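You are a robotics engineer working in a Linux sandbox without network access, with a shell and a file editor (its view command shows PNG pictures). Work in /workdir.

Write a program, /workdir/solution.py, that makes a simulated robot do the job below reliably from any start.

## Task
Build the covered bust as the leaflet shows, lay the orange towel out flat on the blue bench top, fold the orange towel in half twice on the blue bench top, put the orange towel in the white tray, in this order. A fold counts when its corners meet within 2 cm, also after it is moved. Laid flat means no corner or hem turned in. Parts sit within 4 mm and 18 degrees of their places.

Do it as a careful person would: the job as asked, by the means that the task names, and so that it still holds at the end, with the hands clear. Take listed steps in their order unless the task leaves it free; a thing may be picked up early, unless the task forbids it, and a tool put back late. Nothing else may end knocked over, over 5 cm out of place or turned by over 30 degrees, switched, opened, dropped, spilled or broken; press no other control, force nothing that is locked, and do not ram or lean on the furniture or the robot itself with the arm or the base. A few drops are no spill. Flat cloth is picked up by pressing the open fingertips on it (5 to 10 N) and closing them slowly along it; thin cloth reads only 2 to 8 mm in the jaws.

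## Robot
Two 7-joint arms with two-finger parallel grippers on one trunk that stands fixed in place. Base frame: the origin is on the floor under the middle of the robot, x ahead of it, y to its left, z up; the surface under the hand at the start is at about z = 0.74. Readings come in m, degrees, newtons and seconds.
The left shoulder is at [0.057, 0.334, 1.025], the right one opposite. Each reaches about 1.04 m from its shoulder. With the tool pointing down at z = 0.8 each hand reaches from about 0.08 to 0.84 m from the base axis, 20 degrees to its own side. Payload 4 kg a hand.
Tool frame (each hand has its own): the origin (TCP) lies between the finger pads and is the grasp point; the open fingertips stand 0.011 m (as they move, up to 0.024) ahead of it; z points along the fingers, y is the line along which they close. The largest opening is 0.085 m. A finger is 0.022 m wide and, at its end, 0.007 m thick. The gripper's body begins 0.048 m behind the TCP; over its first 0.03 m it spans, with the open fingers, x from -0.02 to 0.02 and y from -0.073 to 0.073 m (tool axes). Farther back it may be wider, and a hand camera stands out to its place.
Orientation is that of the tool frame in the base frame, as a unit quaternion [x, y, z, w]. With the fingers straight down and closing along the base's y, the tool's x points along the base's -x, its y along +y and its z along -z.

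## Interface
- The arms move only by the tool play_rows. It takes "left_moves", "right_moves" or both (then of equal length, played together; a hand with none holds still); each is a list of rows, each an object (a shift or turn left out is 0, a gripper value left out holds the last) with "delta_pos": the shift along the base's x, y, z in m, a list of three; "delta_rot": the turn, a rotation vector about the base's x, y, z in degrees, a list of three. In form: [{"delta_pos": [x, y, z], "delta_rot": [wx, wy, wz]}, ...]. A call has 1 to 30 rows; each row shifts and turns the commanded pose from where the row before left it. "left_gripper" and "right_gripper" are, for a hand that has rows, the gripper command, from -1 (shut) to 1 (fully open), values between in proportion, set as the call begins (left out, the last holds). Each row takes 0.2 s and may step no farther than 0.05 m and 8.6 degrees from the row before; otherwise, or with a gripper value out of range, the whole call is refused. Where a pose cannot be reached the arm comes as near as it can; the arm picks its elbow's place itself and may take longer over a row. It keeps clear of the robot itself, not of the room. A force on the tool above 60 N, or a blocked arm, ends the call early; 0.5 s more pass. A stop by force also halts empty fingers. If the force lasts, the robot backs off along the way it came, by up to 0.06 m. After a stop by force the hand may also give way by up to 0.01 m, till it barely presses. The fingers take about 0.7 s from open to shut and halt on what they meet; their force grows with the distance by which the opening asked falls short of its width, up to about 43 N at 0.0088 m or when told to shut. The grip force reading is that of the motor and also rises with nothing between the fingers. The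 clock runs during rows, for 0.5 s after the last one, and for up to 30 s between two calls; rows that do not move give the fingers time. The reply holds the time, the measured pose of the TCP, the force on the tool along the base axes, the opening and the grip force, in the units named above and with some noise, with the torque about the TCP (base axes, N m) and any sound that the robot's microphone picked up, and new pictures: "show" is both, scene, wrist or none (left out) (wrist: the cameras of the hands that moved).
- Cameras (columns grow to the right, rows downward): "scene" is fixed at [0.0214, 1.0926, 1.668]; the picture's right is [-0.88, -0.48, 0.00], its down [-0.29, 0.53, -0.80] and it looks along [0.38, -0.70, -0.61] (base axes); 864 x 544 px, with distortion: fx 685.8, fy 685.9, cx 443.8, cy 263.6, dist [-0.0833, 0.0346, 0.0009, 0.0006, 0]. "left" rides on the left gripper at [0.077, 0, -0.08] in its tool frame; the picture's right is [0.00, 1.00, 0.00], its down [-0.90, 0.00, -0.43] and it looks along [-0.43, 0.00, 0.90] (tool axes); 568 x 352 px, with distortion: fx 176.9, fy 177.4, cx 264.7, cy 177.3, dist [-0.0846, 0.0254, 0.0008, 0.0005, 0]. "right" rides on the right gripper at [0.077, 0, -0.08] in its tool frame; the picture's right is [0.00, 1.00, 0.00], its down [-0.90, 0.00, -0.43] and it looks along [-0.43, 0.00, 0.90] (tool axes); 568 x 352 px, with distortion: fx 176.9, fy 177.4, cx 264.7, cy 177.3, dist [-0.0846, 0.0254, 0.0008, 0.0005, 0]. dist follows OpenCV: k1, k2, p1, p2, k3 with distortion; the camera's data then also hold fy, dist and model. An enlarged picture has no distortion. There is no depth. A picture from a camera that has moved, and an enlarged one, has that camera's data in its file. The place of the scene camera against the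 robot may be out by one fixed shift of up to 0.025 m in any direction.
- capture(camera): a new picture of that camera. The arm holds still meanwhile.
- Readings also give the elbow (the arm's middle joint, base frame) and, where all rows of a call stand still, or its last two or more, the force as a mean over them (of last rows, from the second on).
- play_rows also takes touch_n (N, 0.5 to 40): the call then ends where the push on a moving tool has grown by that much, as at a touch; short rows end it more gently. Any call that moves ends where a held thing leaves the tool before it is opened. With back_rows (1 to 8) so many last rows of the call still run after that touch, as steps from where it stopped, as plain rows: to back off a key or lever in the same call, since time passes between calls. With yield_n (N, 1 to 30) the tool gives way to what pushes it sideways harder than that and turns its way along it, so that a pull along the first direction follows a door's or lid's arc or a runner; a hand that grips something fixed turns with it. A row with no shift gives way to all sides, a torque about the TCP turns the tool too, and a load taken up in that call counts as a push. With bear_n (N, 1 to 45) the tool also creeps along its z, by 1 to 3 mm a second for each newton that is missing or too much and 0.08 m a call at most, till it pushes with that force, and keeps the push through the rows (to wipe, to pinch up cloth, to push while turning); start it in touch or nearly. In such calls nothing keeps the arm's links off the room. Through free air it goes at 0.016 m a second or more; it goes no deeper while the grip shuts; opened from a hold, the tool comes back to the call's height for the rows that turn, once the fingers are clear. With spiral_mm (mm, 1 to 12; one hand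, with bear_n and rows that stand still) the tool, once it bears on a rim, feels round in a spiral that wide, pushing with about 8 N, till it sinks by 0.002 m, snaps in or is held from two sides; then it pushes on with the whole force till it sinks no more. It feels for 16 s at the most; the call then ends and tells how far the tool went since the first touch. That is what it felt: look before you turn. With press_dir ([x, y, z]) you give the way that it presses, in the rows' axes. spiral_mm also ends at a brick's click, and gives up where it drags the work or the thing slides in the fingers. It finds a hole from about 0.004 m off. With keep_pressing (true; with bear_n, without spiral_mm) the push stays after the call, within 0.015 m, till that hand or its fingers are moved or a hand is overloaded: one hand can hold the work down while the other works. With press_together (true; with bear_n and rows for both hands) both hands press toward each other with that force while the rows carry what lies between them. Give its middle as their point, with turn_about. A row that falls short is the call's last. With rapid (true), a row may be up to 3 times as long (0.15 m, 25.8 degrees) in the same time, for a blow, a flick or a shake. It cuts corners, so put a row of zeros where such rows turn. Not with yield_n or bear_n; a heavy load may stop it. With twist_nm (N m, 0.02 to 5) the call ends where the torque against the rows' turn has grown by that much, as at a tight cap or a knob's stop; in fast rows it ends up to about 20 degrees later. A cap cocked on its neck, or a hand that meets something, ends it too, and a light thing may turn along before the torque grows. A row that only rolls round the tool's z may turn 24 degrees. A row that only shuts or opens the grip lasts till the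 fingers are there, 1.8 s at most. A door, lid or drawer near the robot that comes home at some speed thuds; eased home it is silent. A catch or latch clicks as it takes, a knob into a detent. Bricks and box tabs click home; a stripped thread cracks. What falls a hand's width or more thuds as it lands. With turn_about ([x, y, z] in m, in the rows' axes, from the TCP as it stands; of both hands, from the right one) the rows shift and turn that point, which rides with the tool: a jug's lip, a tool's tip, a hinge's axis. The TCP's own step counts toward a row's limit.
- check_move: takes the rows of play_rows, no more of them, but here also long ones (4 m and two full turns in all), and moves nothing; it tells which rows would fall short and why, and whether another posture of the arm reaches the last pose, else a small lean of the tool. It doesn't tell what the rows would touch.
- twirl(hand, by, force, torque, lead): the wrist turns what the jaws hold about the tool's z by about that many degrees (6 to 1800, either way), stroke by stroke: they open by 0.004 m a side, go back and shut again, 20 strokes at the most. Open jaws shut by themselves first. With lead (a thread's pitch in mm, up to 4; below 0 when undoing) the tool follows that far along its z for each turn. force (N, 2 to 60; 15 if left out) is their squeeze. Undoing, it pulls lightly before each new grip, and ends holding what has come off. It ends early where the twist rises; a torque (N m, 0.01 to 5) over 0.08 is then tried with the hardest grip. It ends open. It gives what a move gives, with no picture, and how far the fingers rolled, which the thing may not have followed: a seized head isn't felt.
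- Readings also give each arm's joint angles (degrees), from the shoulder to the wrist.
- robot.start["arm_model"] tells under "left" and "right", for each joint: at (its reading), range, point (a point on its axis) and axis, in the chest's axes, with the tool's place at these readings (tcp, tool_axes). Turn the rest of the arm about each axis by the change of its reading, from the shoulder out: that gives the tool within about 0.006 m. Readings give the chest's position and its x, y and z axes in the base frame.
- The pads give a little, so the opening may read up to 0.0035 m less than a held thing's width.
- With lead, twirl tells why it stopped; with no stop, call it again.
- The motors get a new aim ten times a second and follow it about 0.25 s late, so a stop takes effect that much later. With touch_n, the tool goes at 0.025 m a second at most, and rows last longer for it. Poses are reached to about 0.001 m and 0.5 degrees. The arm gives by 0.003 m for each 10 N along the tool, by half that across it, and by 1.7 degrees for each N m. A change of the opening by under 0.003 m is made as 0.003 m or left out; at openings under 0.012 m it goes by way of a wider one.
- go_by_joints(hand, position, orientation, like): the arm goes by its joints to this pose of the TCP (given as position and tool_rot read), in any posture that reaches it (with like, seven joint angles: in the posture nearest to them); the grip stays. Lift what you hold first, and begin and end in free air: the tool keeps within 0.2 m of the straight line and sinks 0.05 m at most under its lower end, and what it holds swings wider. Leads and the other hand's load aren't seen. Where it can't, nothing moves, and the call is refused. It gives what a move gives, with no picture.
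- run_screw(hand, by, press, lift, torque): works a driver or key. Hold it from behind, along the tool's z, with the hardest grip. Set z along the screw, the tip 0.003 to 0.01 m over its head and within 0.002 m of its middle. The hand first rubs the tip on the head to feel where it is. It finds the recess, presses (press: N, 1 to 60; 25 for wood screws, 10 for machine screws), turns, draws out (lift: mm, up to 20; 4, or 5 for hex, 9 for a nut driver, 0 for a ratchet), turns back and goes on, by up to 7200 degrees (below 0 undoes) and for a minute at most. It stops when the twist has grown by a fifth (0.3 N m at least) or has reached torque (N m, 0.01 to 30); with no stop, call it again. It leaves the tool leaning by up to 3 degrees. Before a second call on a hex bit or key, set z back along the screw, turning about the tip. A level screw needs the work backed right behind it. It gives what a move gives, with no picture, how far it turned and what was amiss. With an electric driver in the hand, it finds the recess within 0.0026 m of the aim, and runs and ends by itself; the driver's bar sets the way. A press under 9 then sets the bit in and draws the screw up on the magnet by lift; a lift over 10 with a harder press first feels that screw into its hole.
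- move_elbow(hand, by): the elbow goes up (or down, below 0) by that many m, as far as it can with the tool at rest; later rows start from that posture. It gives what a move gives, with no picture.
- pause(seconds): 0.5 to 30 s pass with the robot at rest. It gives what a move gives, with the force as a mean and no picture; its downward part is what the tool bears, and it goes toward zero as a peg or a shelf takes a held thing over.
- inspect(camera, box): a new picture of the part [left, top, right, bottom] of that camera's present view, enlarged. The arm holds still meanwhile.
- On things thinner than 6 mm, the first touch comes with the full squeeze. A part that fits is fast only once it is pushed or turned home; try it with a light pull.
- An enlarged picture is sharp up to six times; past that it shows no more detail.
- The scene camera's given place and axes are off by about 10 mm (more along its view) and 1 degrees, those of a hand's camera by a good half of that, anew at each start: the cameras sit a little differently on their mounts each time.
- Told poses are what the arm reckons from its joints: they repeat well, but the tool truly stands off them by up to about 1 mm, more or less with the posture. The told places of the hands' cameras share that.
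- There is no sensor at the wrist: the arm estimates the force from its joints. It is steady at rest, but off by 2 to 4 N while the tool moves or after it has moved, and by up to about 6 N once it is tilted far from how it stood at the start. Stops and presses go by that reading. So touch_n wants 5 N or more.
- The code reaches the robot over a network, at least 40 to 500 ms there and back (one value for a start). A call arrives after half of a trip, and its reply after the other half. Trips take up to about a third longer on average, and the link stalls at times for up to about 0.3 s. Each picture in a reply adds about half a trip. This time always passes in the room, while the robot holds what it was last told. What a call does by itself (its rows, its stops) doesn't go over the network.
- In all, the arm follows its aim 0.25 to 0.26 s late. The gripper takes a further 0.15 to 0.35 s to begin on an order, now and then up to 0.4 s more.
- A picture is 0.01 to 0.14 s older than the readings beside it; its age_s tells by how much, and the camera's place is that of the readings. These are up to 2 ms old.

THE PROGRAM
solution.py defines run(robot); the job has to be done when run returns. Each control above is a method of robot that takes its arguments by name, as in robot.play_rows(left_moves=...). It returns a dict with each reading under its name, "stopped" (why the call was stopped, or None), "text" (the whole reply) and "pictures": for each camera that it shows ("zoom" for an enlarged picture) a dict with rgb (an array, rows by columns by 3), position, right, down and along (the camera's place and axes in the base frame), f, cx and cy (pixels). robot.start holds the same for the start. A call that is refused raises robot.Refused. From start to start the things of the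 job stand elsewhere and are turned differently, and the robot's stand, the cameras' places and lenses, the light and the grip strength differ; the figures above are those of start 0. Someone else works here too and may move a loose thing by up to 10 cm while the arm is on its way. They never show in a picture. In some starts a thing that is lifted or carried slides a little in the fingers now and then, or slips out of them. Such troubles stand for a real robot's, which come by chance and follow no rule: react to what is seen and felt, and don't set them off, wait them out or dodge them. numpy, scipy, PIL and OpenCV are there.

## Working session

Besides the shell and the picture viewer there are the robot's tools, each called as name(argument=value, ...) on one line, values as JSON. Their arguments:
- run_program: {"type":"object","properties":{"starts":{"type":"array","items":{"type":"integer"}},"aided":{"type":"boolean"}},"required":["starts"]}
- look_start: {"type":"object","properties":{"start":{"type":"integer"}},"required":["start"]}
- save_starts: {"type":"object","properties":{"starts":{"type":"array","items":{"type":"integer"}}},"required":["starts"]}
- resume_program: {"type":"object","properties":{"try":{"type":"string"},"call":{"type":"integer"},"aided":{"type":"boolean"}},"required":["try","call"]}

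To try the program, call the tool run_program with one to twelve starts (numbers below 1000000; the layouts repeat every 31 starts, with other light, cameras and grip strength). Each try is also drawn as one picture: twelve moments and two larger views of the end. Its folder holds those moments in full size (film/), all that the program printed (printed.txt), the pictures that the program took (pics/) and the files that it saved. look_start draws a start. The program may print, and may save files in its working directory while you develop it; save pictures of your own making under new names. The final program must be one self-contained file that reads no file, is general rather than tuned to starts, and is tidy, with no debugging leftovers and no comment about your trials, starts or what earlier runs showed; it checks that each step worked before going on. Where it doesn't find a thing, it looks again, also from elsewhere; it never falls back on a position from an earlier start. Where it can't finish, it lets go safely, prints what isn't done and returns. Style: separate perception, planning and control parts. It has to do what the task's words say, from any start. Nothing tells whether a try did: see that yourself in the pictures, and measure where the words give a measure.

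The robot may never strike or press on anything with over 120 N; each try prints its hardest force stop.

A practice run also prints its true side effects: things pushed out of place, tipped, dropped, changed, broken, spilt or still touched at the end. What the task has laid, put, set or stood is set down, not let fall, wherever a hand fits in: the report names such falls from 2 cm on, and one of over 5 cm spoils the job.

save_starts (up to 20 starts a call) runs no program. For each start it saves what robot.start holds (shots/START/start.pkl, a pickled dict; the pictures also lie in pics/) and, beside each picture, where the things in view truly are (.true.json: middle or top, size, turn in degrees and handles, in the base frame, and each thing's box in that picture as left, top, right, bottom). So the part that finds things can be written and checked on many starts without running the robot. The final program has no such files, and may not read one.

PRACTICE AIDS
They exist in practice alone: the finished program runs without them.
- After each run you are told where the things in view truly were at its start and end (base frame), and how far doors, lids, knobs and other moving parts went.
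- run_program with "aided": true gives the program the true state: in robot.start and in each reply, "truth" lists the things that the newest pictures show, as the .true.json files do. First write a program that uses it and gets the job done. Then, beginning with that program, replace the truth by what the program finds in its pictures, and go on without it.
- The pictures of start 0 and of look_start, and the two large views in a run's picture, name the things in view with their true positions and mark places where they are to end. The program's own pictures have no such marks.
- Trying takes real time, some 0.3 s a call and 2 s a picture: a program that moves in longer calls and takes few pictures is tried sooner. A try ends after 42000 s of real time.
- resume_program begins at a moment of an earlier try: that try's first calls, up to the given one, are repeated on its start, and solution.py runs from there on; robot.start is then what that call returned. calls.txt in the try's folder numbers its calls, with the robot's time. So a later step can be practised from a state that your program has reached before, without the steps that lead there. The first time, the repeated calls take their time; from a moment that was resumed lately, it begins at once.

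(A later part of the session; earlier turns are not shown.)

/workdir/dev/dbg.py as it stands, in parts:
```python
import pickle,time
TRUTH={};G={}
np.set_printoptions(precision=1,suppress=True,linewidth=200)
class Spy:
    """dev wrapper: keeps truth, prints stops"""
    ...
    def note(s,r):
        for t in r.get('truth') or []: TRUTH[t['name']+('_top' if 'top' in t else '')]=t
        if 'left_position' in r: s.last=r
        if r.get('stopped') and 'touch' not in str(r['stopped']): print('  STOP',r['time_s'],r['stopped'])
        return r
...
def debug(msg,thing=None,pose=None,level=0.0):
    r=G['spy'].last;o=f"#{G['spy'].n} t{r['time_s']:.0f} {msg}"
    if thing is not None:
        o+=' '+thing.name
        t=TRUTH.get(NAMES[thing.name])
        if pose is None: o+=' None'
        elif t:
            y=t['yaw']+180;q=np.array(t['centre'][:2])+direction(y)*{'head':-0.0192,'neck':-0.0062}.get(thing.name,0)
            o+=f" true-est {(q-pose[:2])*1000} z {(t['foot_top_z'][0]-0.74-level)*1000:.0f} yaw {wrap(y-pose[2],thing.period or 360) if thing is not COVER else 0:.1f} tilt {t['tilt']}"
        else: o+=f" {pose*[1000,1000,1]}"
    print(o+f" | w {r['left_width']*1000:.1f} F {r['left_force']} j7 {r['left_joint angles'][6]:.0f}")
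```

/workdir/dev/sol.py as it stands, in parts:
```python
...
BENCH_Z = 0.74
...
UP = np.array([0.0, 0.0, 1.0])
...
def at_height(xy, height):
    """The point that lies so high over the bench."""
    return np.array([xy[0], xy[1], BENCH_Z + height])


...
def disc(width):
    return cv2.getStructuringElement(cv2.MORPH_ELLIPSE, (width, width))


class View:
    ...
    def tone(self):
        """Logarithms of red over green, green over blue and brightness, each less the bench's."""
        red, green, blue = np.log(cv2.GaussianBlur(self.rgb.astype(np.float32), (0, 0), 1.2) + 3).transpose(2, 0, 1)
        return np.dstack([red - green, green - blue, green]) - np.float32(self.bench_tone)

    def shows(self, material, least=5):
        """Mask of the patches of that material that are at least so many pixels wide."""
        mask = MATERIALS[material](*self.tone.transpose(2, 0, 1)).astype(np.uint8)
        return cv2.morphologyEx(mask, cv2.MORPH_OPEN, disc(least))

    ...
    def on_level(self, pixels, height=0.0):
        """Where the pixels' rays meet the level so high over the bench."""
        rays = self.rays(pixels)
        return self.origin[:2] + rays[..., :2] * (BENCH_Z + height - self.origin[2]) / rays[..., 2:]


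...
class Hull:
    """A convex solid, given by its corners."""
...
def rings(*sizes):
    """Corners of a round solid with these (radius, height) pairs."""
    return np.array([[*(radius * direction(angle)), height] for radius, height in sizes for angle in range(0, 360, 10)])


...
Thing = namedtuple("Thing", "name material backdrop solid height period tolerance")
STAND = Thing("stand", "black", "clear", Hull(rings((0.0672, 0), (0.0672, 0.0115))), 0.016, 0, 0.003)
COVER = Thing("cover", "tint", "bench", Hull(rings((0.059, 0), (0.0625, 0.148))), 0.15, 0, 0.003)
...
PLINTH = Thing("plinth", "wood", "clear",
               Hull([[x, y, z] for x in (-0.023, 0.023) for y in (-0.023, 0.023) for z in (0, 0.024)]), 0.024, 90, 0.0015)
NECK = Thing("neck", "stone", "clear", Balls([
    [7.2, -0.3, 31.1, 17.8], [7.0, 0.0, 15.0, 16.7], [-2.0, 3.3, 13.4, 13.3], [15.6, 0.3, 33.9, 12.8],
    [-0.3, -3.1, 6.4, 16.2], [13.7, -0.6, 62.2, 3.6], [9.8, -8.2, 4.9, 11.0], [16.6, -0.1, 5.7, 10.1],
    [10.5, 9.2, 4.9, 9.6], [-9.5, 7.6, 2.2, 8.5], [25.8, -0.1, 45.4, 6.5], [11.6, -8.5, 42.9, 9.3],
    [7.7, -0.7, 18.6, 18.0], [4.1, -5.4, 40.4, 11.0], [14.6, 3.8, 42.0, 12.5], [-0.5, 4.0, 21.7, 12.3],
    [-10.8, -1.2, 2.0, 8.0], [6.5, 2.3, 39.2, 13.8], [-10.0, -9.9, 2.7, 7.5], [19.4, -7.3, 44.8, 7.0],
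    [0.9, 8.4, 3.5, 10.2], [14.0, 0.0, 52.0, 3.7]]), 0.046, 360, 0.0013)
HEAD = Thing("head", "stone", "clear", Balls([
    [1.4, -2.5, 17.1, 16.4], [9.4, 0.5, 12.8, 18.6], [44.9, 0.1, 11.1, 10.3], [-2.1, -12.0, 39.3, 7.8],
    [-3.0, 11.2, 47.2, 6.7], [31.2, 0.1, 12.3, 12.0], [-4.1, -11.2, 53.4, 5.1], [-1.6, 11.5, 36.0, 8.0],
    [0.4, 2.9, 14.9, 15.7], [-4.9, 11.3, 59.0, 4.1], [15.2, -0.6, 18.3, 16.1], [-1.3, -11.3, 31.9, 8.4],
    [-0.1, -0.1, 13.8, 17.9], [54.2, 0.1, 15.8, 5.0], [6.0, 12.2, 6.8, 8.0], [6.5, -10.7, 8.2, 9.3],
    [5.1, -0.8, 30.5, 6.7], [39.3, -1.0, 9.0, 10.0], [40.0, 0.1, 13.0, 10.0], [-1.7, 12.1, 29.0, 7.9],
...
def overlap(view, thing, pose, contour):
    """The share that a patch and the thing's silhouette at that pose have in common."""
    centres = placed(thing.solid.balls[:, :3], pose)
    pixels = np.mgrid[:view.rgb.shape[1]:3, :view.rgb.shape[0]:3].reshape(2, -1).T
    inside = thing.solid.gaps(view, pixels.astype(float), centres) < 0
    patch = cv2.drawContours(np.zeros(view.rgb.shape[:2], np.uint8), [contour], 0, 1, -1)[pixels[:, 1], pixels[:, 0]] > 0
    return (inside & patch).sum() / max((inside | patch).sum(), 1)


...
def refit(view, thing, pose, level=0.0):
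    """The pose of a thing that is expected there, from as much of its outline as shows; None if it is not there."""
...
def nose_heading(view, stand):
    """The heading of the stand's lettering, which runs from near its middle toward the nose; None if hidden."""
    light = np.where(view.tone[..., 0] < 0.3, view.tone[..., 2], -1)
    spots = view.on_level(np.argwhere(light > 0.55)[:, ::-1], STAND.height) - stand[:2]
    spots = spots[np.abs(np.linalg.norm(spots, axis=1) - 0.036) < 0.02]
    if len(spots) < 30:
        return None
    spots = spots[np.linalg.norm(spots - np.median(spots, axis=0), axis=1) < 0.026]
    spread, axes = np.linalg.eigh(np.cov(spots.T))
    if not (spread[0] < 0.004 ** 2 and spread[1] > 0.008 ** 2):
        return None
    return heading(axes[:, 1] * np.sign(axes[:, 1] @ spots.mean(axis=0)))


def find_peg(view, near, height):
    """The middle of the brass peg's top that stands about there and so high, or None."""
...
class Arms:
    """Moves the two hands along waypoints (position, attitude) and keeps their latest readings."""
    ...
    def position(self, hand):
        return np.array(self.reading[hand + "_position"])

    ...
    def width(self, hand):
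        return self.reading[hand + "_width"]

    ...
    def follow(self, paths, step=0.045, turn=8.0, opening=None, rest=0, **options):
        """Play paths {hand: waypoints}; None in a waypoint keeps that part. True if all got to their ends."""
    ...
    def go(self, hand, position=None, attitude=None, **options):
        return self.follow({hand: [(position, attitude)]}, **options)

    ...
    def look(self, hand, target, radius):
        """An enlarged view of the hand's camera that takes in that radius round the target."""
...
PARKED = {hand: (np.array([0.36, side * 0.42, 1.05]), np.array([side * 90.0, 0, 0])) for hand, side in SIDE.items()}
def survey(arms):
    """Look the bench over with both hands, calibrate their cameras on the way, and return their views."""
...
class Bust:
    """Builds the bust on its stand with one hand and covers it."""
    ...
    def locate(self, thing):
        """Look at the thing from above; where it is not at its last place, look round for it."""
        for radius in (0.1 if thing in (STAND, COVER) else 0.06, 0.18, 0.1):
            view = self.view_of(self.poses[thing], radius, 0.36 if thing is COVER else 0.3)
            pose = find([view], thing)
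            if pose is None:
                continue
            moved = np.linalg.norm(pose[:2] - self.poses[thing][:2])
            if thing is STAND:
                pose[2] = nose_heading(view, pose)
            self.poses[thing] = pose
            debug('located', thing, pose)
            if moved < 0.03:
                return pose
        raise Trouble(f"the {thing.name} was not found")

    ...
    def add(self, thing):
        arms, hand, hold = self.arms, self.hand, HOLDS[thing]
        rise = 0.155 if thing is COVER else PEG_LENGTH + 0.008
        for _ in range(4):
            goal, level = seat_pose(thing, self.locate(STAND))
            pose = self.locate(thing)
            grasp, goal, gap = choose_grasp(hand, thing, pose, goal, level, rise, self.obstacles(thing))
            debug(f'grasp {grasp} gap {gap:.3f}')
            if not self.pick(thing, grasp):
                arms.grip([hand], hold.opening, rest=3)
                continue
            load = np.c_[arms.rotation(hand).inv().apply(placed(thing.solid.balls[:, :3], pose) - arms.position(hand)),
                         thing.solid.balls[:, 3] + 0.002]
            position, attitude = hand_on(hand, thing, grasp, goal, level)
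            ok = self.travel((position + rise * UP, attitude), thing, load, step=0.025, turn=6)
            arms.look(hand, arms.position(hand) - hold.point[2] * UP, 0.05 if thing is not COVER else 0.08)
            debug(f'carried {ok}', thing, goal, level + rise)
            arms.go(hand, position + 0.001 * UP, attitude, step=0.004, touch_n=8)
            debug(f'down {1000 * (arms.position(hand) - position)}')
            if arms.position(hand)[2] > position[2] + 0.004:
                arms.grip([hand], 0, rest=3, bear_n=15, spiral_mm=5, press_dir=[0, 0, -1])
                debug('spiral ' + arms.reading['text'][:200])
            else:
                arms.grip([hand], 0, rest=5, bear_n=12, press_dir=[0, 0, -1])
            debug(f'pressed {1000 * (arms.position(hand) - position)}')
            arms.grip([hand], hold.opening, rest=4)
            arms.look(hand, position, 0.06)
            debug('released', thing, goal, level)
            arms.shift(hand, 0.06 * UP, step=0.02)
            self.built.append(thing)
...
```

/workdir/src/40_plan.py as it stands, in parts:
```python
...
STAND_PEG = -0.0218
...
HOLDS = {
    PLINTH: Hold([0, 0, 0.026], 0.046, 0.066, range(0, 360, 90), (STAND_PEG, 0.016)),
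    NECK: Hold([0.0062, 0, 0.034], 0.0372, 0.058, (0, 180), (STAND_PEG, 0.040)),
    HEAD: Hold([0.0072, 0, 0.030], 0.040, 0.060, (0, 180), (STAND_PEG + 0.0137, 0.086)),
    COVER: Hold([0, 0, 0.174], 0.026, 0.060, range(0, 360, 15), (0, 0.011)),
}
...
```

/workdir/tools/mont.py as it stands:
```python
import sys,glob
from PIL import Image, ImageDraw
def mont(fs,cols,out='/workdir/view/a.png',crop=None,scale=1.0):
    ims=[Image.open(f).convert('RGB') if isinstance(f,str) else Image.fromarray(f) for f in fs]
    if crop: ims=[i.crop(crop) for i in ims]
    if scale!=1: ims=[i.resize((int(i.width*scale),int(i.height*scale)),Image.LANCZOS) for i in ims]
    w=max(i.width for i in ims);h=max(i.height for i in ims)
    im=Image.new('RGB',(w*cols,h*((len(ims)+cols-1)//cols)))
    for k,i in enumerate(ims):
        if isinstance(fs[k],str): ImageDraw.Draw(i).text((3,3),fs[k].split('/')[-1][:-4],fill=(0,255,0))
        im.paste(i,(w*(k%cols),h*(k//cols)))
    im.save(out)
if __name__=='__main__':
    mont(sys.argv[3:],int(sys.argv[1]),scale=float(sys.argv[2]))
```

run_program(starts=[0,2,13,29], aided=true)

```text
start 0: the program ran to its end; ended at 210 s after 141 calls; force stops 0; side effects: none; picture: runs/013_start0/film.png
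truly, at the start (base frame, m): walnut plinth middle [0.505, 0.332, 0.761], turned -121.0 degrees; grey bust neck middle [0.436, 0.429, 0.772], turned 59.0 degrees; grey bust head middle [0.427, 0.18, 0.773], turned -22.0 degrees; clear dust cover middle [0.668, 0.507, 0.825], turned 28.0 degrees; orange towel middle [0.556, -0.039, 0.758], its own corners [[0.532, 0.002, 0.741], [0.645, 0.035, 0.761], [0.614, -0.051, 0.775], [0.482, -0.156, 0.741]], 30% lying open; blue bench top top [0.72, 0.0, 0.74], turned -90.0 degrees; white tray top [0.56, -0.37, 0.744], turned -90.0 degrees; bust stand middle [0.665, 0.29, 0.757], turned -90.0 degrees; white tray middle [0.56, -0.37, 0.755], turned -90.0 degrees
truly, at the end (base frame, m): walnut plinth middle [0.669, 0.266, 0.788], turned -93.0 degrees; grey bust neck middle [0.683, 0.27, 0.819], turned -103.0 degrees; grey bust head middle [0.416, 0.182, 0.773], turned -13.0 degrees; clear dust cover middle [0.661, 0.288, 0.839], turned 25.0 degrees; orange towel middle [0.556, -0.039, 0.758], its own corners [[0.532, 0.002, 0.741], [0.645, 0.035, 0.761], [0.614, -0.051, 0.775], [0.482, -0.156, 0.741]], 30% lying open; blue bench top top [0.72, 0.0, 0.74], turned -90.0 degrees; white tray top [0.56, -0.37, 0.744], turned -90.0 degrees; bust stand middle [0.662, 0.289, 0.757], turned -92.0 degrees; white tray middle [0.56, -0.37, 0.755], turned -90.0 degrees; leaflet middle [0.894, -0.023, 0.873], turned -91.0 degrees
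0.1 -3.8  1.6] | w 37.3 F [-1.2, 0.7, 2.6] j7 67
#91 t119 released neck true-est [-0.1 -2.1] z 2 yaw -0.2 tilt 0 | w 58.1 F [-0.6, 0.5, 1.7] j7 67
#94 t123 located stand true-est [ 0. -1.] z 0 yaw 1.2 tilt 0 | w 58.1 F [-0.4, -1.2, 1.8] j7 79
#96 t126 located head true-est [-1.3 -0.5] z 0 yaw 0.2 tilt 0 | w 58.1 F [0.4, 0.0, 1.5] j7 62
#96 t126 grasp [0. 0. 0.] gap 0.009 | w 58.1 F [0.4, 0.0, 1.5] j7 62
#98 t130 refit head true-est [-1.2  0.3] z 0 yaw 0.2 tilt 0 | w 61.1 F [-0.1, 0.2, 0.5] j7 -17
#100 t134 refit head true-est [-1.3  0.7] z 0 yaw 0.4 tilt 0 | w 61.1 F [-1.1, 0.6, 2.4] j7 -22
#103 t138 gripped head true-est [-0.6  0.5] z 0 yaw -0.0 tilt 0 | w 39.9 F [-1.3, 0.5, 2.3] j7 -22
  STOP 139.7 stopped in row 5 (left hand): the held thing left the tool; the commanded pose is now the measured one
#105 t140 carried False head true-est [-226.8 -104.3] z -112 yaw 80.2 tilt 0 | w 19.1 F [-0.9, -0.6, 0.1] j7 -17
#108 t155 down [-1.8  1.2  3.9] | w 0.0 F [-1.1, 0.2, 1.1] j7 69
#109 t156 pressed [-2.6  1.1 -0.7] | w 0.0 F [-5.4, 1.8, 12.2] j7 69
#111 t159 released head true-est [-226.8 -104.3] z -86 yaw 80.2 tilt 0 | w 60.1 F [-0.9, -0.1, 0.8] j7 69
#114 t163 located stand true-est [ 0.2 -0.7] z 0 yaw 0.5 tilt 0 | w 60.1 F [-1.0, -0.8, 0.7] j7 78
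#116 t166 located cover true-est [ 1. -1.] z 0 yaw 0.0 tilt 0 | w 60.1 F [-0.4, -0.4, 1.2] j7 90
#116 t166 grasp [75.  0.  0.] gap 0.021 | w 60.1 F [-0.4, -0.4, 1.2] j7 90
#118 t169 refit cover true-est [ 0.6 -1.2] z 0 yaw 0.0 tilt 0 | w 60.1 F [-0.1, -0.2, 1.4] j7 107
#120 t172 refit cover None | w 60.1 F [-0.1, -0.6, 1.9] j7 105
#124 t178 located stand true-est [ 0.5 -0.8] z 0 yaw 0.9 tilt 0 | w 60.1 F [0.4, 0.1, 1.5] j7 93
#126 t181 located cover true-est [ 1.  -0.7] z 0 yaw 0.0 tilt 0 | w 60.1 F [-0.7, -0.3, 0.4] j7 91
#126 t181 grasp [75.  0.  0.] gap 0.021 | w 60.1 F [-0.7, -0.3, 0.4] j7 91
#128 t183 refit cover true-est [ 0.5 -1.2] z 0 yaw 0.0 tilt 0 | w 60.1 F [-0.5, 0.3, 0.6] j7 107
#130 t186 refit cover true-est [-0.1 -3.9] z 0 yaw 0.0 tilt 0 | w 60.1 F [0.3, -0.3, 3.5] j7 106
#133 t190 gripped cover true-est [0.8 2.1] z 0 yaw 0.0 tilt 0 | w 27.7 F [-0.3, -0.4, 2.8] j7 106
#135 t195 carried True cover true-est [ 0.5 -1.8] z -1 yaw 0.0 tilt 1 | w 27.7 F [-0.8, 1.3, -0.6] j7 93
#137 t204 down [0.2 0.2 3.2] | w 27.7 F [-0.3, -0.6, 2.0] j7 86
#138 t206 pressed [ 0.6 -0.9  2.9] | w 27.7 F [0.0, -1.5, 10.0] j7 86
#140 t208 released cover true-est [-0.5 -1.8] z 3 yaw 0.0 tilt 0 | w 60.4 F [-0.2, -0.7, 2.5] j7 86

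start 2: the program crashed; ended at 168 s after 116 calls; force stops 0; side effects: none; picture: runs/013_start2/film.png
truly, at the start (base frame, m): walnut plinth middle [0.529, 0.041, 0.761], turned 63.0 degrees; grey bust neck middle [0.482, -0.082, 0.772], turned -139.0 degrees; grey bust head middle [0.544, 0.184, 0.773], turned 48.0 degrees; clear dust cover middle [0.771, 0.335, 0.825], turned -172.0 degrees; orange towel middle [0.677, -0.173, 0.76], its own corners [[0.634, -0.127, 0.743], [0.724, -0.065, 0.76], [0.81, -0.209, 0.753], [0.608, -0.3, 0.741]], 32% lying open; blue bench top top [0.77, -0.15, 0.74], turned -90.0 degrees; white tray top [0.61, -0.52, 0.744], turned -90.0 degrees; bust stand middle [0.715, 0.14, 0.757], turned -90.0 degrees; white tray middle [0.61, -0.52, 0.755], turned -90.0 degrees
truly, at the end (base frame, m): walnut plinth middle [0.715, 0.118, 0.781], turned 91.0 degrees; grey bust neck middle [0.714, 0.123, 0.814], turned -89.0 degrees; grey bust head middle [0.715, 0.149, 0.863], turned -90.0 degrees; clear dust cover middle [0.771, 0.335, 0.825], turned -172.0 degrees; orange towel middle [0.677, -0.173, 0.76], its own corners [[0.634, -0.127, 0.743], [0.724, -0.065, 0.76], [0.81, -0.209, 0.753], [0.608, -0.3, 0.741]], 32% lying open; blue bench top top [0.77, -0.15, 0.74], turned -90.0 degrees; white tray top [0.61, -0.52, 0.744], turned -90.0 degrees; bust stand middle [0.715, 0.14, 0.757], turned -90.0 degrees; white tray middle [0.61, -0.52, 0.755], turned -90.0 degrees
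04, -0.004]
left_force: [-0.4, -1.6, 1.0]
left_mean force: [-1.9, -0.37, 5.56]
left_torque: [0.26, -0.01, -0.04] | w 37.3 F [-0.4, -1.6, 1.0] j7 70
#88 t114 pressed [ 0.1 -0.4  1.8] | w 37.3 F [-0.4, -1.6, 1.0] j7 70
#90 t116 released neck true-est [-1.1 -1.9] z 2 yaw -0.2 tilt 0 | w 58.3 F [-0.1, -1.8, 0.8] j7 70
#93 t121 located stand true-est [-2.2  0.7] z 0 yaw 0.5 tilt 0 | w 58.3 F [-0.2, -1.1, -0.1] j7 78
#95 t124 located head true-est [-3.1 -1.8] z 0 yaw 0.7 tilt 0 | w 58.3 F [-0.5, -1.0, -0.6] j7 78
#95 t124 grasp [0. 0. 0.] gap 0.009 | w 58.3 F [-0.5, -1.0, -0.6] j7 78
#97 t130 refit head true-est [-3.  -1.4] z 0 yaw 0.5 tilt 0 | w 61.2 F [0.2, -0.9, -0.4] j7 -53
#99 t135 refit head true-est [-2.1 -1. ] z 0 yaw 0.5 tilt 0 | w 61.2 F [0.1, 0.0, -0.4] j7 -51
#102 t139 gripped head true-est [-1.4 -0.5] z 0 yaw 0.6 tilt 0 | w 40.0 F [0.3, -0.3, -0.4] j7 -51
#105 t148 carried True head true-est [-2.1  1.6] z -2 yaw 0.5 tilt 0 | w 40.0 F [0.6, -0.9, -1.3] j7 70
  STOP 149.8 stopped in row 5 (left hand): the force on the tool changed by as much as was asked; the commanded pose now lies on the row's line, as far along as the tool got
#106 t150 down [-0.3 -0.8 21.2] | w 40.0 F [-0.4, -1.7, -0.2] j7 70
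  STOP 156.1 stopped in row 3 (left hand): it sank and bears again, or is held from two sides; the commanded pose is now the measured one
#107 t156 spiral time_s: 156.1
left_position: [0.7156, 0.1346, 0.8613]
left_tool_rot: [-0.705, 0.709, 0.001, -0.001]
left_force: [-1.0, -1.6, 0.6]
left_mean force: [-0.83, -1.26, 6.01]
left_torque: [0.21, -0.07, 0.01] | w 40.0 F [-1.0, -1.6, 0.6] j7 69
#107 t156 pressed [-1.6 -3.8  5.3] | w 40.0 F [-1.0, -1.6, 0.6] j7 69
#109 t158 released head true-est [-2.1 -1.4] z 4 yaw 0.5 tilt 0 | w 60.5 F [-0.6, -1.7, 0.4] j7 69
Traceback (most recent call last):
  File "solution.py", line 804, in run
    B=Bust(A,views);B.build()
                    ~~~~~~~^^
  File "solution.py", line 760, in build
    self.add(thing)
    ~~~~~~~~^^^^^^^
  File "solution.py", line 730, in add
    goal, level = seat_pose(thing, self.locate(STAND))
                                   ~~~~~~~~~~~^^^^^^^
  File "solution.py", line 700, in locate
    raise Trouble(f"the {thing.name} was not found")
<run_path>.Trouble: the stand was not found

start 13: the program crashed; ended at 160 s after 127 calls; force stops 0; side effects: none; picture: runs/013_start13/film.png
truly, at the start (base frame, m): walnut plinth middle [0.518, 0.163, 0.761], turned 136.0 degrees; grey bust neck middle [0.668, 0.194, 0.772], turned -179.0 degrees; grey bust head middle [0.434, 0.306, 0.773], turned -57.0 degrees; clear dust cover middle [0.555, 0.578, 0.825], turned -49.0 degrees; orange towel middle [0.649, 0.035, 0.761], its own corners [[0.603, 0.076, 0.741], [0.726, 0.101, 0.754], [0.687, 0.04, 0.766], [0.551, -0.068, 0.741]], 28% lying open; blue bench top top [0.72, 0.05, 0.74], turned -90.0 degrees; white tray top [0.56, -0.32, 0.744], turned -90.0 degrees; bust stand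 middle [0.665, 0.34, 0.757], turned -90.0 degrees; white tray middle [0.56, -0.32, 0.755], turned -90.0 degrees
truly, at the end (base frame, m): walnut plinth middle [0.662, 0.318, 0.781], turned 179.0 degrees; grey bust neck middle [0.662, 0.323, 0.814], turned -90.0 degrees; grey bust head middle [0.662, 0.35, 0.863], turned -92.0 degrees; clear dust cover middle [0.555, 0.578, 0.825], turned -49.0 degrees; orange towel middle [0.649, 0.035, 0.761], its own corners [[0.603, 0.076, 0.741], [0.726, 0.101, 0.754], [0.687, 0.04, 0.766], [0.551, -0.068, 0.741]], 28% lying open; blue bench top top [0.72, 0.05, 0.74], turned -90.0 degrees; white tray top [0.56, -0.32, 0.744], turned -90.0 degrees; bust stand middle [0.663, 0.339, 0.757], turned -91.0 degrees; white tray middle [0.56, -0.32, 0.755], turned -90.0 degrees
] j7 -85
#97 t114 located head true-est [1.3 0.8] z 0 yaw -0.4 tilt 0 | w 57.9 F [1.9, -0.4, -0.2] j7 -96
#97 t114 grasp [0. 0. 0.] gap 0.009 | w 57.9 F [1.9, -0.4, -0.2] j7 -96
#99 t120 refit head true-est [ 1.1 -0.1] z 0 yaw -0.4 tilt 0 | w 61.1 F [2.3, -0.2, 0.3] j7 58
#101 t123 refit head None | w 61.1 F [1.2, 0.1, 0.4] j7 60
#105 t128 located stand true-est [ 2.8 -0.5] z 0 yaw 0.6 tilt 0 | w 61.1 F [0.2, 0.4, 0.2] j7 73
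#107 t131 located head true-est [1.9 0.6] z 0 yaw -0.2 tilt 0 | w 61.1 F [0.6, -0.7, 1.3] j7 67
#107 t131 grasp [0. 0. 0.] gap 0.009 | w 61.1 F [0.6, -0.7, 1.3] j7 67
#109 t133 refit head true-est [1.2 0.1] z 0 yaw -0.4 tilt 0 | w 61.1 F [1.3, 0.0, -0.2] j7 57
#111 t137 refit head true-est [1.1 0.9] z 0 yaw 0.5 tilt 0 | w 61.1 F [0.9, 0.1, 0.6] j7 59
#114 t140 gripped head true-est [ 0.7 -0.2] z 0 yaw 0.2 tilt 0 | w 40.0 F [0.0, 0.4, 3.4] j7 58
#116 t144 carried True head true-est [1.3 1.4] z 0 yaw -0.4 tilt 1 | w 40.0 F [0.2, -1.0, -1.4] j7 92
  STOP 145.7 stopped in row 5 (left hand): the force on the tool changed by as much as was asked; the commanded pose now lies on the row's line, as far along as the tool got
#117 t146 down [ 0.6  1.  20.4] | w 40.0 F [1.1, -1.7, 0.3] j7 93
  STOP 151.1 stopped in row 3 (left hand): it sank and bears again, or is held from two sides; the commanded pose is now the measured one
#118 t151 spiral time_s: 151.1
left_position: [0.6601, 0.3368, 0.8602]
left_tool_rot: [-0.695, 0.719, -0.005, -0.003]
left_force: [-0.1, -0.8, 0.3]
left_mean force: [0.83, -0.72, 6.18]
left_torque: [-0.05, 0.06, 0.02] | w 40.0 F [-0.1, -0.8, 0.3] j7 93
#118 t151 pressed [-0.1 -1.8  4.2] | w 40.0 F [-0.1, -0.8, 0.3] j7 93
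#120 t153 released head true-est [ 1.3 -0.6] z 4 yaw -0.4 tilt 0 | w 60.2 F [0.0, -0.8, -0.4] j7 93
Traceback (most recent call last):
  File "solution.py", line 804, in run
    B=Bust(A,views);B.build()
                    ~~~~~~~^^
  File "solution.py", line 760, in build
    self.add(thing)
    ~~~~~~~~^^^^^^^
  File "solution.py", line 730, in add
    goal, level = seat_pose(thing, self.locate(STAND))
                                   ~~~~~~~~~~~^^^^^^^
  File "solution.py", line 700, in locate
    raise Trouble(f"the {thing.name} was not found")
<run_path>.Trouble: the stand was not found

start 29: the program crashed; ended at 112 s after 95 calls; force stops 0; side effects: none; picture: runs/013_start29/film.png
truly, at the start (base frame, m): walnut plinth middle [0.525, 0.295, 0.761], turned -123.0 degrees; grey bust neck middle [0.51, 0.139, 0.772], turned 67.0 degrees; grey bust head middle [0.587, 0.072, 0.773], turned 96.0 degrees; clear dust cover middle [0.663, 0.381, 0.825], turned 149.0 degrees; orange towel middle [0.672, -0.17, 0.757], its own corners [[0.666, -0.113, 0.741], [0.787, -0.133, 0.765], [0.763, -0.285, 0.743], [0.548, -0.243, 0.741]], 34% lying open; blue bench top top [0.82, -0.1, 0.74], turned -90.0 degrees; white tray top [0.66, -0.47, 0.744], turned -90.0 degrees; bust stand middle [0.765, 0.19, 0.757], turned -90.0 degrees; white tray middle [0.66, -0.47, 0.755], turned -90.0 degrees
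truly, at the end (base frame, m): walnut plinth middle [0.763, 0.168, 0.781], turned -91.0 degrees; grey bust neck middle [0.763, 0.174, 0.814], turned -92.0 degrees; grey bust head middle [0.587, 0.072, 0.773], turned 96.0 degrees; clear dust cover middle [0.663, 0.381, 0.825], turned 149.0 degrees; orange towel middle [0.672, -0.17, 0.757], its own corners [[0.666, -0.113, 0.741], [0.787, -0.133, 0.765], [0.763, -0.285, 0.743], [0.548, -0.243, 0.741]], 34% lying open; blue bench top top [0.82, -0.1, 0.74], turned -90.0 degrees; white tray top [0.66, -0.47, 0.744], turned -90.0 degrees; bust stand middle [0.763, 0.19, 0.757], turned -91.0 degrees; white tray middle [0.66, -0.47, 0.755], turned -90.0 degrees
4, 0.3] j7 84
#70 t69 pressed [-2.3  0.7  4.1] | w 46.0 F [-1.3, -0.4, 0.3] j7 84
#72 t71 released plinth true-est [-2.9  0. ] z 4 yaw -0.1 tilt 0 | w 66.0 F [-2.1, -1.9, 0.8] j7 84
#75 t75 located stand true-est [-0.1  0.3] z 0 yaw 0.8 tilt 0 | w 66.0 F [-1.1, -1.1, -1.2] j7 85
#77 t78 located neck true-est [ 0.1 -0.4] z 0 yaw -0.2 tilt 0 | w 66.0 F [0.8, -2.4, -2.1] j7 74
#77 t78 grasp [  0. -12.   0.] gap 0.008 | w 66.0 F [0.8, -2.4, -2.1] j7 74
#80 t86 refit neck true-est [-0.5 -0.4] z 0 yaw -1.2 tilt 0 | w 58.0 F [-0.5, -2.4, 0.5] j7 -86
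#82 t89 refit neck true-est [-0.7 -1.2] z 0 yaw -0.8 tilt 0 | w 58.0 F [-2.6, -2.2, -0.6] j7 -86
#85 t93 gripped neck true-est [-0.9 -1.3] z 0 yaw -0.1 tilt 0 | w 37.2 F [-1.6, -2.9, -2.0] j7 -86
#88 t101 carried True neck true-est [-1.6  0.9] z 0 yaw -0.2 tilt 0 | w 37.2 F [-0.5, -3.7, -2.4] j7 80
#89 t103 down [ 0.1 -0.2  2. ] | w 37.2 F [-0.6, -2.9, 0.2] j7 81
#90 t105 pressed [ 0.3 -0.2  1.8] | w 37.2 F [-3.6, -2.7, 11.0] j7 81
#92 t108 released neck true-est [ 0.4 -0.1] z 2 yaw -0.2 tilt 0 | w 58.4 F [-0.6, -2.2, 0.6] j7 81
#95 t112 located stand true-est [-0.1  0.4] z 0 yaw nan tilt 0 | w 58.4 F [-1.5, -3.1, -2.4] j7 81
Traceback (most recent call last):
  File "solution.py", line 804, in run
    B=Bust(A,views);B.build()
                    ~~~~~~~^^
  File "solution.py", line 760, in build
    self.add(thing)
    ~~~~~~~~^^^^^^^
  File "solution.py", line 731, in add
    pose = self.locate(thing)
  File "solution.py", line 689, in locate
    view = self.view_of(self.poses[thing], radius, 0.36 if thing is COVER else 0.3)
  File "solution.py", line 683, in view_of
    self.travel(best_viewpoint(self.hand, target, np.r_[aside, height], self.arms.yaw[self.hand], self.obstacles()))
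    ~~~~~~~~~~~^^^^^^^^^^^^^^^^^^^^^^^^^^^^^^^^^^^^^^^^^^^^^^^^^^^^^^^^^^^^^^^^^^^^^^^^^^^^^^^^^^^^^^^^^^^^^^^^^^^^^
  File "solution.py", line 678, in travel
    path = route(self.hand, self.arms.waypoint(self.hand), goal, balls, self.obstacles(held))
  File "solution.py", line 433, in route
    shares = np.linspace(0, 1, 2 + int(np.linalg.norm((goal[0] - start[0])[:2]) / 0.02 + abs(goal[1] - start[1])[0] / 15))
                                                       ~~~~^^^
TypeError: 'NoneType' object is not subscriptable
```

```bash
cd /workdir && ls runs/013_start2/pics | tail -30 | tr '\n' ' '; grep -v "^left_\|^right_" runs/013_start0/printed.txt | cut -c1-150 | head -32; python3 tools/mont.py 4 0.6 $(ls runs/013_start2/pics/*zoom.png | tail -24)
```

```text
093_zoom.json 093_zoom.png 095_zoom.json 095_zoom.png 099_zoom.json 099_zoom.png 102_zoom.json 102_zoom.png 107_zoom.json 107_zoom.png 111_zoom.json 111_zoom.png 113_zoom.json 113_zoom.png 116_zoom.json 116_zoom.png 118_zoom.json 118_zoom.png 122_zoom.json 122_zoom.png 126_zoom.json 126_zoom.png 131_zoom.json 131_zoom.png 134_zoom.json 134_zoom.png 137_zoom.json 137_zoom.png 139_zoom.json 139_zoom.png #57 t42 located stand true-est [ 0.4 -0.4] z 0 yaw 0.8 tilt 0 | w 85.1 F [0.6, -0.4, 0.5] j7 69
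#59 t45 located plinth true-est [ 0.2 -0.9] z 0 yaw 0.4 tilt 0 | w 85.1 F [0.8, 0.7, 0.4] j7 75
#59 t45 grasp [0. 0. 0.] gap 0.011 | w 85.1 F [0.8, 0.7, 0.4] j7 75
#61 t49 refit plinth true-est [-0.3 -0.2] z 0 yaw 0.2 tilt 0 | w 66.3 F [-0.7, -0.1, 1.3] j7 97
#63 t52 refit plinth true-est [-0.2 -0.2] z 0 yaw -0.2 tilt 0 | w 66.3 F [-1.5, -0.5, 2.0] j7 94
#66 t56 gripped plinth None | w 45.9 F [-2.0, -0.2, 1.9] j7 94
#68 t59 carried True plinth true-est [-0.2 -0.6] z -1 yaw -0.2 tilt 0 | w 45.9 F [-0.7, -0.5, -0.6] j7 73
  STOP 62.2 stopped in row 7 (left hand): the force on the tool changed by as much as was asked; the commanded pose now lies on the row's line, as far
#69 t62 down [ 0.3 -0.1  4.4] | w 45.9 F [0.0, -1.2, 2.3] j7 73
#70 t80 spiral time_s: 79.5
#70 t80 pressed [-3.1 -1.2  4.3] | w 45.9 F [1.6, -0.9, 7.5] j7 74
#72 t82 released plinth true-est [-3.2 -1.6] z 4 yaw -1.2 tilt 0 | w 66.0 F [0.1, -0.2, 0.7] j7 73
#75 t86 located stand true-est [ 0.2 -0.7] z 0 yaw 0.8 tilt 0 | w 66.0 F [-0.3, -0.6, 1.3] j7 85
#77 t89 located neck true-est [-0.  -1.1] z 0 yaw -0.1 tilt 0 | w 66.0 F [-0.6, -0.5, 0.9] j7 106
#77 t89 grasp [0. 0. 0.] gap 0.014 | w 66.0 F [-0.6, -0.5, 0.9] j7 106
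#79 t96 refit neck true-est [-0.6  0.1] z 0 yaw -0.2 tilt 0 | w 58.1 F [-0.4, -0.3, -0.3] j7 -44
#81 t99 refit neck true-est [-0.5 -0.5] z 0 yaw -0.9 tilt 0 | w 58.1 F [-0.2, 0.2, 0.7] j7 -43
#84 t102 gripped neck true-est [-1.3 -0.7] z 0 yaw 0.2 tilt 0 | w 37.3 F [-0.2, 0.2, 1.1] j7 -43
#87 t110 carried True neck true-est [-2.1  1.9] z 0 yaw -0.2 tilt 0 | w 37.3 F [-1.1, 0.5, 1.1] j7 68
  STOP 111.9 stopped in row 4 (left hand): the force on the tool changed by as much as was asked; the commanded pose now lies on the row's line, as fa
#88 t112 down [-0.7 -0.5 21.5] | w 37.3 F [-1.1, 0.3, 2.0] j7 68
  STOP 117.5 stopped in row 3 (left hand): it sank and bears again, or is held from two sides; the commanded pose is now the measured one
#89 t118 spiral time_s: 117.5
l | w 37.3 F [-1.2, 0.7, 2.6] j7 67
#89 t118 pressed [ 0.1 -3.8  1.6] | w 37.3 F [-1.2, 0.7, 2.6] j7 67
#91 t119 released neck true-est [-0.1 -2.1] z 2 yaw -0.2 tilt 0 | w 58.1 F [-0.6, 0.5, 1.7] j7 67
#94 t123 located stand true-est [ 0. -1.] z 0 yaw 1.2 tilt 0 | w 58.1 F [-0.4, -1.2, 1.8] j7 79
#96 t126 located head true-est [-1.3 -0.5] z 0 yaw 0.2 tilt 0 | w 58.1 F [0.4, 0.0, 1.5] j7 62
#96 t126 grasp [0. 0. 0.] gap 0.009 | w 58.1 F [0.4, 0.0, 1.5] j7 62
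#98 t130 refit head true-est [-1.2  0.3] z 0 yaw 0.2 tilt 0 | w 61.1 F [-0.1, 0.2, 0.5] j7 -17
#100 t134 refit head true-est [-1.3  0.7] z 0 yaw 0.4 tilt 0 | w 61.1 F [-1.1, 0.6, 2.4] j7 -22
#103 t138 gripped head true-est [-0.6  0.5] z 0 yaw -0.0 tilt 0 | w 39.9 F [-1.3, 0.5, 2.3] j7 -22
```

View /workdir/view/a.png

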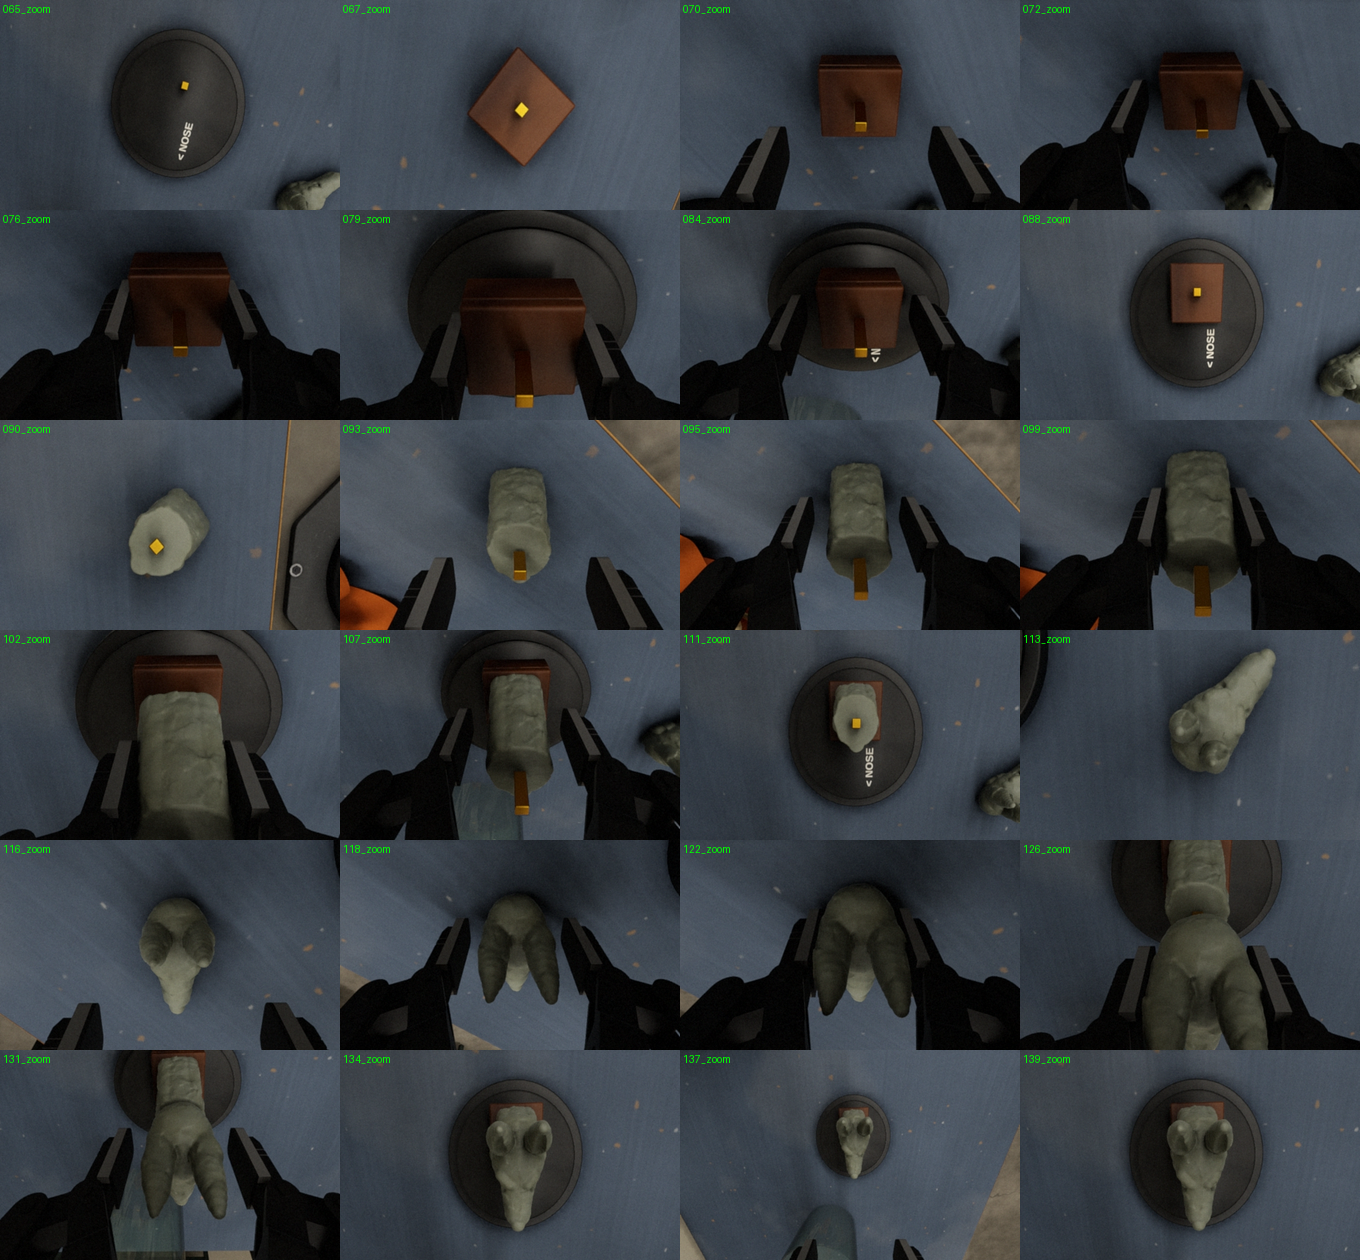

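```bash
cd /workdir && python3 - <<'EOF'
s=open('src/20_things.py').read()
s=s.replace('Hull(rings((0.0672, 0), (0.0672, 0.0115))), 0.016,','Hull(rings((0.0668, 0), (0.0668, 0.013))), 0.020,')
s=s.replace('for z in (0, 0.024)]), 0.024,','for z in (0, 0.022)]), 0.022,').replace("3.7]]), 0.046,","3.7]]), 0.048,")
s=s.replace('''    patch = cv2.drawContours(''','''    if isinstance(thing.solid, Hull):
        contour = cv2.convexHull(contour)
    patch = cv2.drawContours(''')
s=s.replace('''    light = np.where(view.tone[..., 0] < 0.3, view.tone[..., 2], -1)
    spots = view.on_level(np.argwhere(light > 0.55)[:, ::-1], STAND.height) - stand[:2]
''','''    parts = cv2.dilate(view.shows("stone", 11) | view.shows("wood", 11), disc(9))
    spots = view.on_level(np.argwhere((view.tone[..., 2] > 0.55) & (parts == 0))[:, ::-1], STAND.height) - stand[:2]
''')
open('src/20_things.py','w').write(s)
s=open('src/40_plan.py').read()
s=s.replace("(STAND_PEG, 0.016)","(STAND_PEG, 0.020)").replace("(STAND_PEG, 0.040)","(STAND_PEG, 0.042)").replace("0.0137, 0.086)","0.0137, 0.090)").replace("(0, 0.011)","(0, 0.014)")
open('src/40_plan.py','w').write(s)
s=open('src/60_bust.py').read()
s=s.replace('''                pose[2] = nose_heading(view, pose)
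''','''                nose = nose_heading(view, pose)
                pose[2] = self.poses[STAND][2] if nose is None else nose
                debug(f'nose {nose}')
''')
s=s.replace('''            if pose is None:
                arms.go(hand, position + above * UP)''','''            if pose is None and rise:
                arms.go(hand, position + above * UP)''')
s=s.replace('''            pose = self.locate(thing)
''','''            if thing is not COVER:
                peg = find_peg(self.last, goal, level + {PLINTH: 0.014, NECK: 0.02, HEAD: 0.016}[thing])
                debug(f'peg {None if peg is None else 1000 * (peg - goal[:2])}')
                if peg is not None:
                    goal[:2] = peg
            pose = self.locate(thing)
''')
s=s.replace("            self.poses[thing] = pose\n            debug('located'","            self.poses[thing] = pose\n            self.last = view\n            debug('located'")
s=s.replace("PEG_LENGTH + 0.008","PEG_LENGTH + 0.014").replace("0.155 if thing is COVER","0.16 if thing is COVER")
s=s.replace('''            arms.look(hand, arms.position(hand) - hold.point[2] * UP, 0.05 if thing is not COVER else 0.08)
            debug(f'carried {ok}', thing, goal, level + rise)
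''','''            v = arms.look(hand, at_height(self.poses[STAND], 0.02), 0.09)
            debug(f'carried {ok}', thing, goal, level + rise)
            if arms.width(hand) < hold.width - 0.006:
                debug('LOST')
                arms.go(hand, at_height(arms.position(hand), max(0.2, arms.position(hand)[2] - BENCH_Z)), opening=hold.opening)
                continue
            debug('refit', STAND, refit(v, STAND, self.poses[STAND]))
''')
s=s.replace("position[2] + 0.004:","position[2] + 0.007:").replace("debug('spiral ' + arms.reading['text'][:200])","debug('spiral')")
open('src/60_bust.py','w').write(s)
s=open('dev/dbg.py').read()
s=s.replace("TRUTH={};G={}","TRUTH={};G={};LOG=open('log.txt','w',buffering=1)\ndef log(*a): print(*a,file=LOG)")
s=s.replace("if r.get('stopped') and 'touch' not in str(r['stopped']): print('  STOP',r['time_s'],r['stopped'])","if r.get('stopped'): log('  STOP',r['time_s'],r['stopped'].split('; the comm')[0])").replace("    print(o+f","    log(o+f")
open('dev/dbg.py','w').write(s)
EOF
cat > dev/b1.py <<'EOF'
def run(robot):
    A=Arms(Spy(robot));t0=time.time()
    try:
        views=survey(A);A.follow({'right':[PARKED['right']]})
        B=Bust(A,views)
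        for thing in (PLINTH, NECK, HEAD): B.add(thing)
        c=at_height(B.poses[STAND],0.07)
        A.go('left',at_height(c,0.25)-[0.2,0,0],[180,0,0]);A.go('left',c+[-0.2,0,0.06],[180,70,0],rest=1);A.look('left',c,0.06);A.go('left',at_height(c,0.25)-[0.2,0,0],[180,0,0])
        B.add(COVER)
    except Exception as e:
        import traceback;log(traceback.format_exc());print(repr(e))
    log(time.time()-t0)
EOF
cat src/*.py dev/dbg.py dev/b1.py > solution.py; cat src/*.py > dev/sol.py
```

```text
(no output)
```

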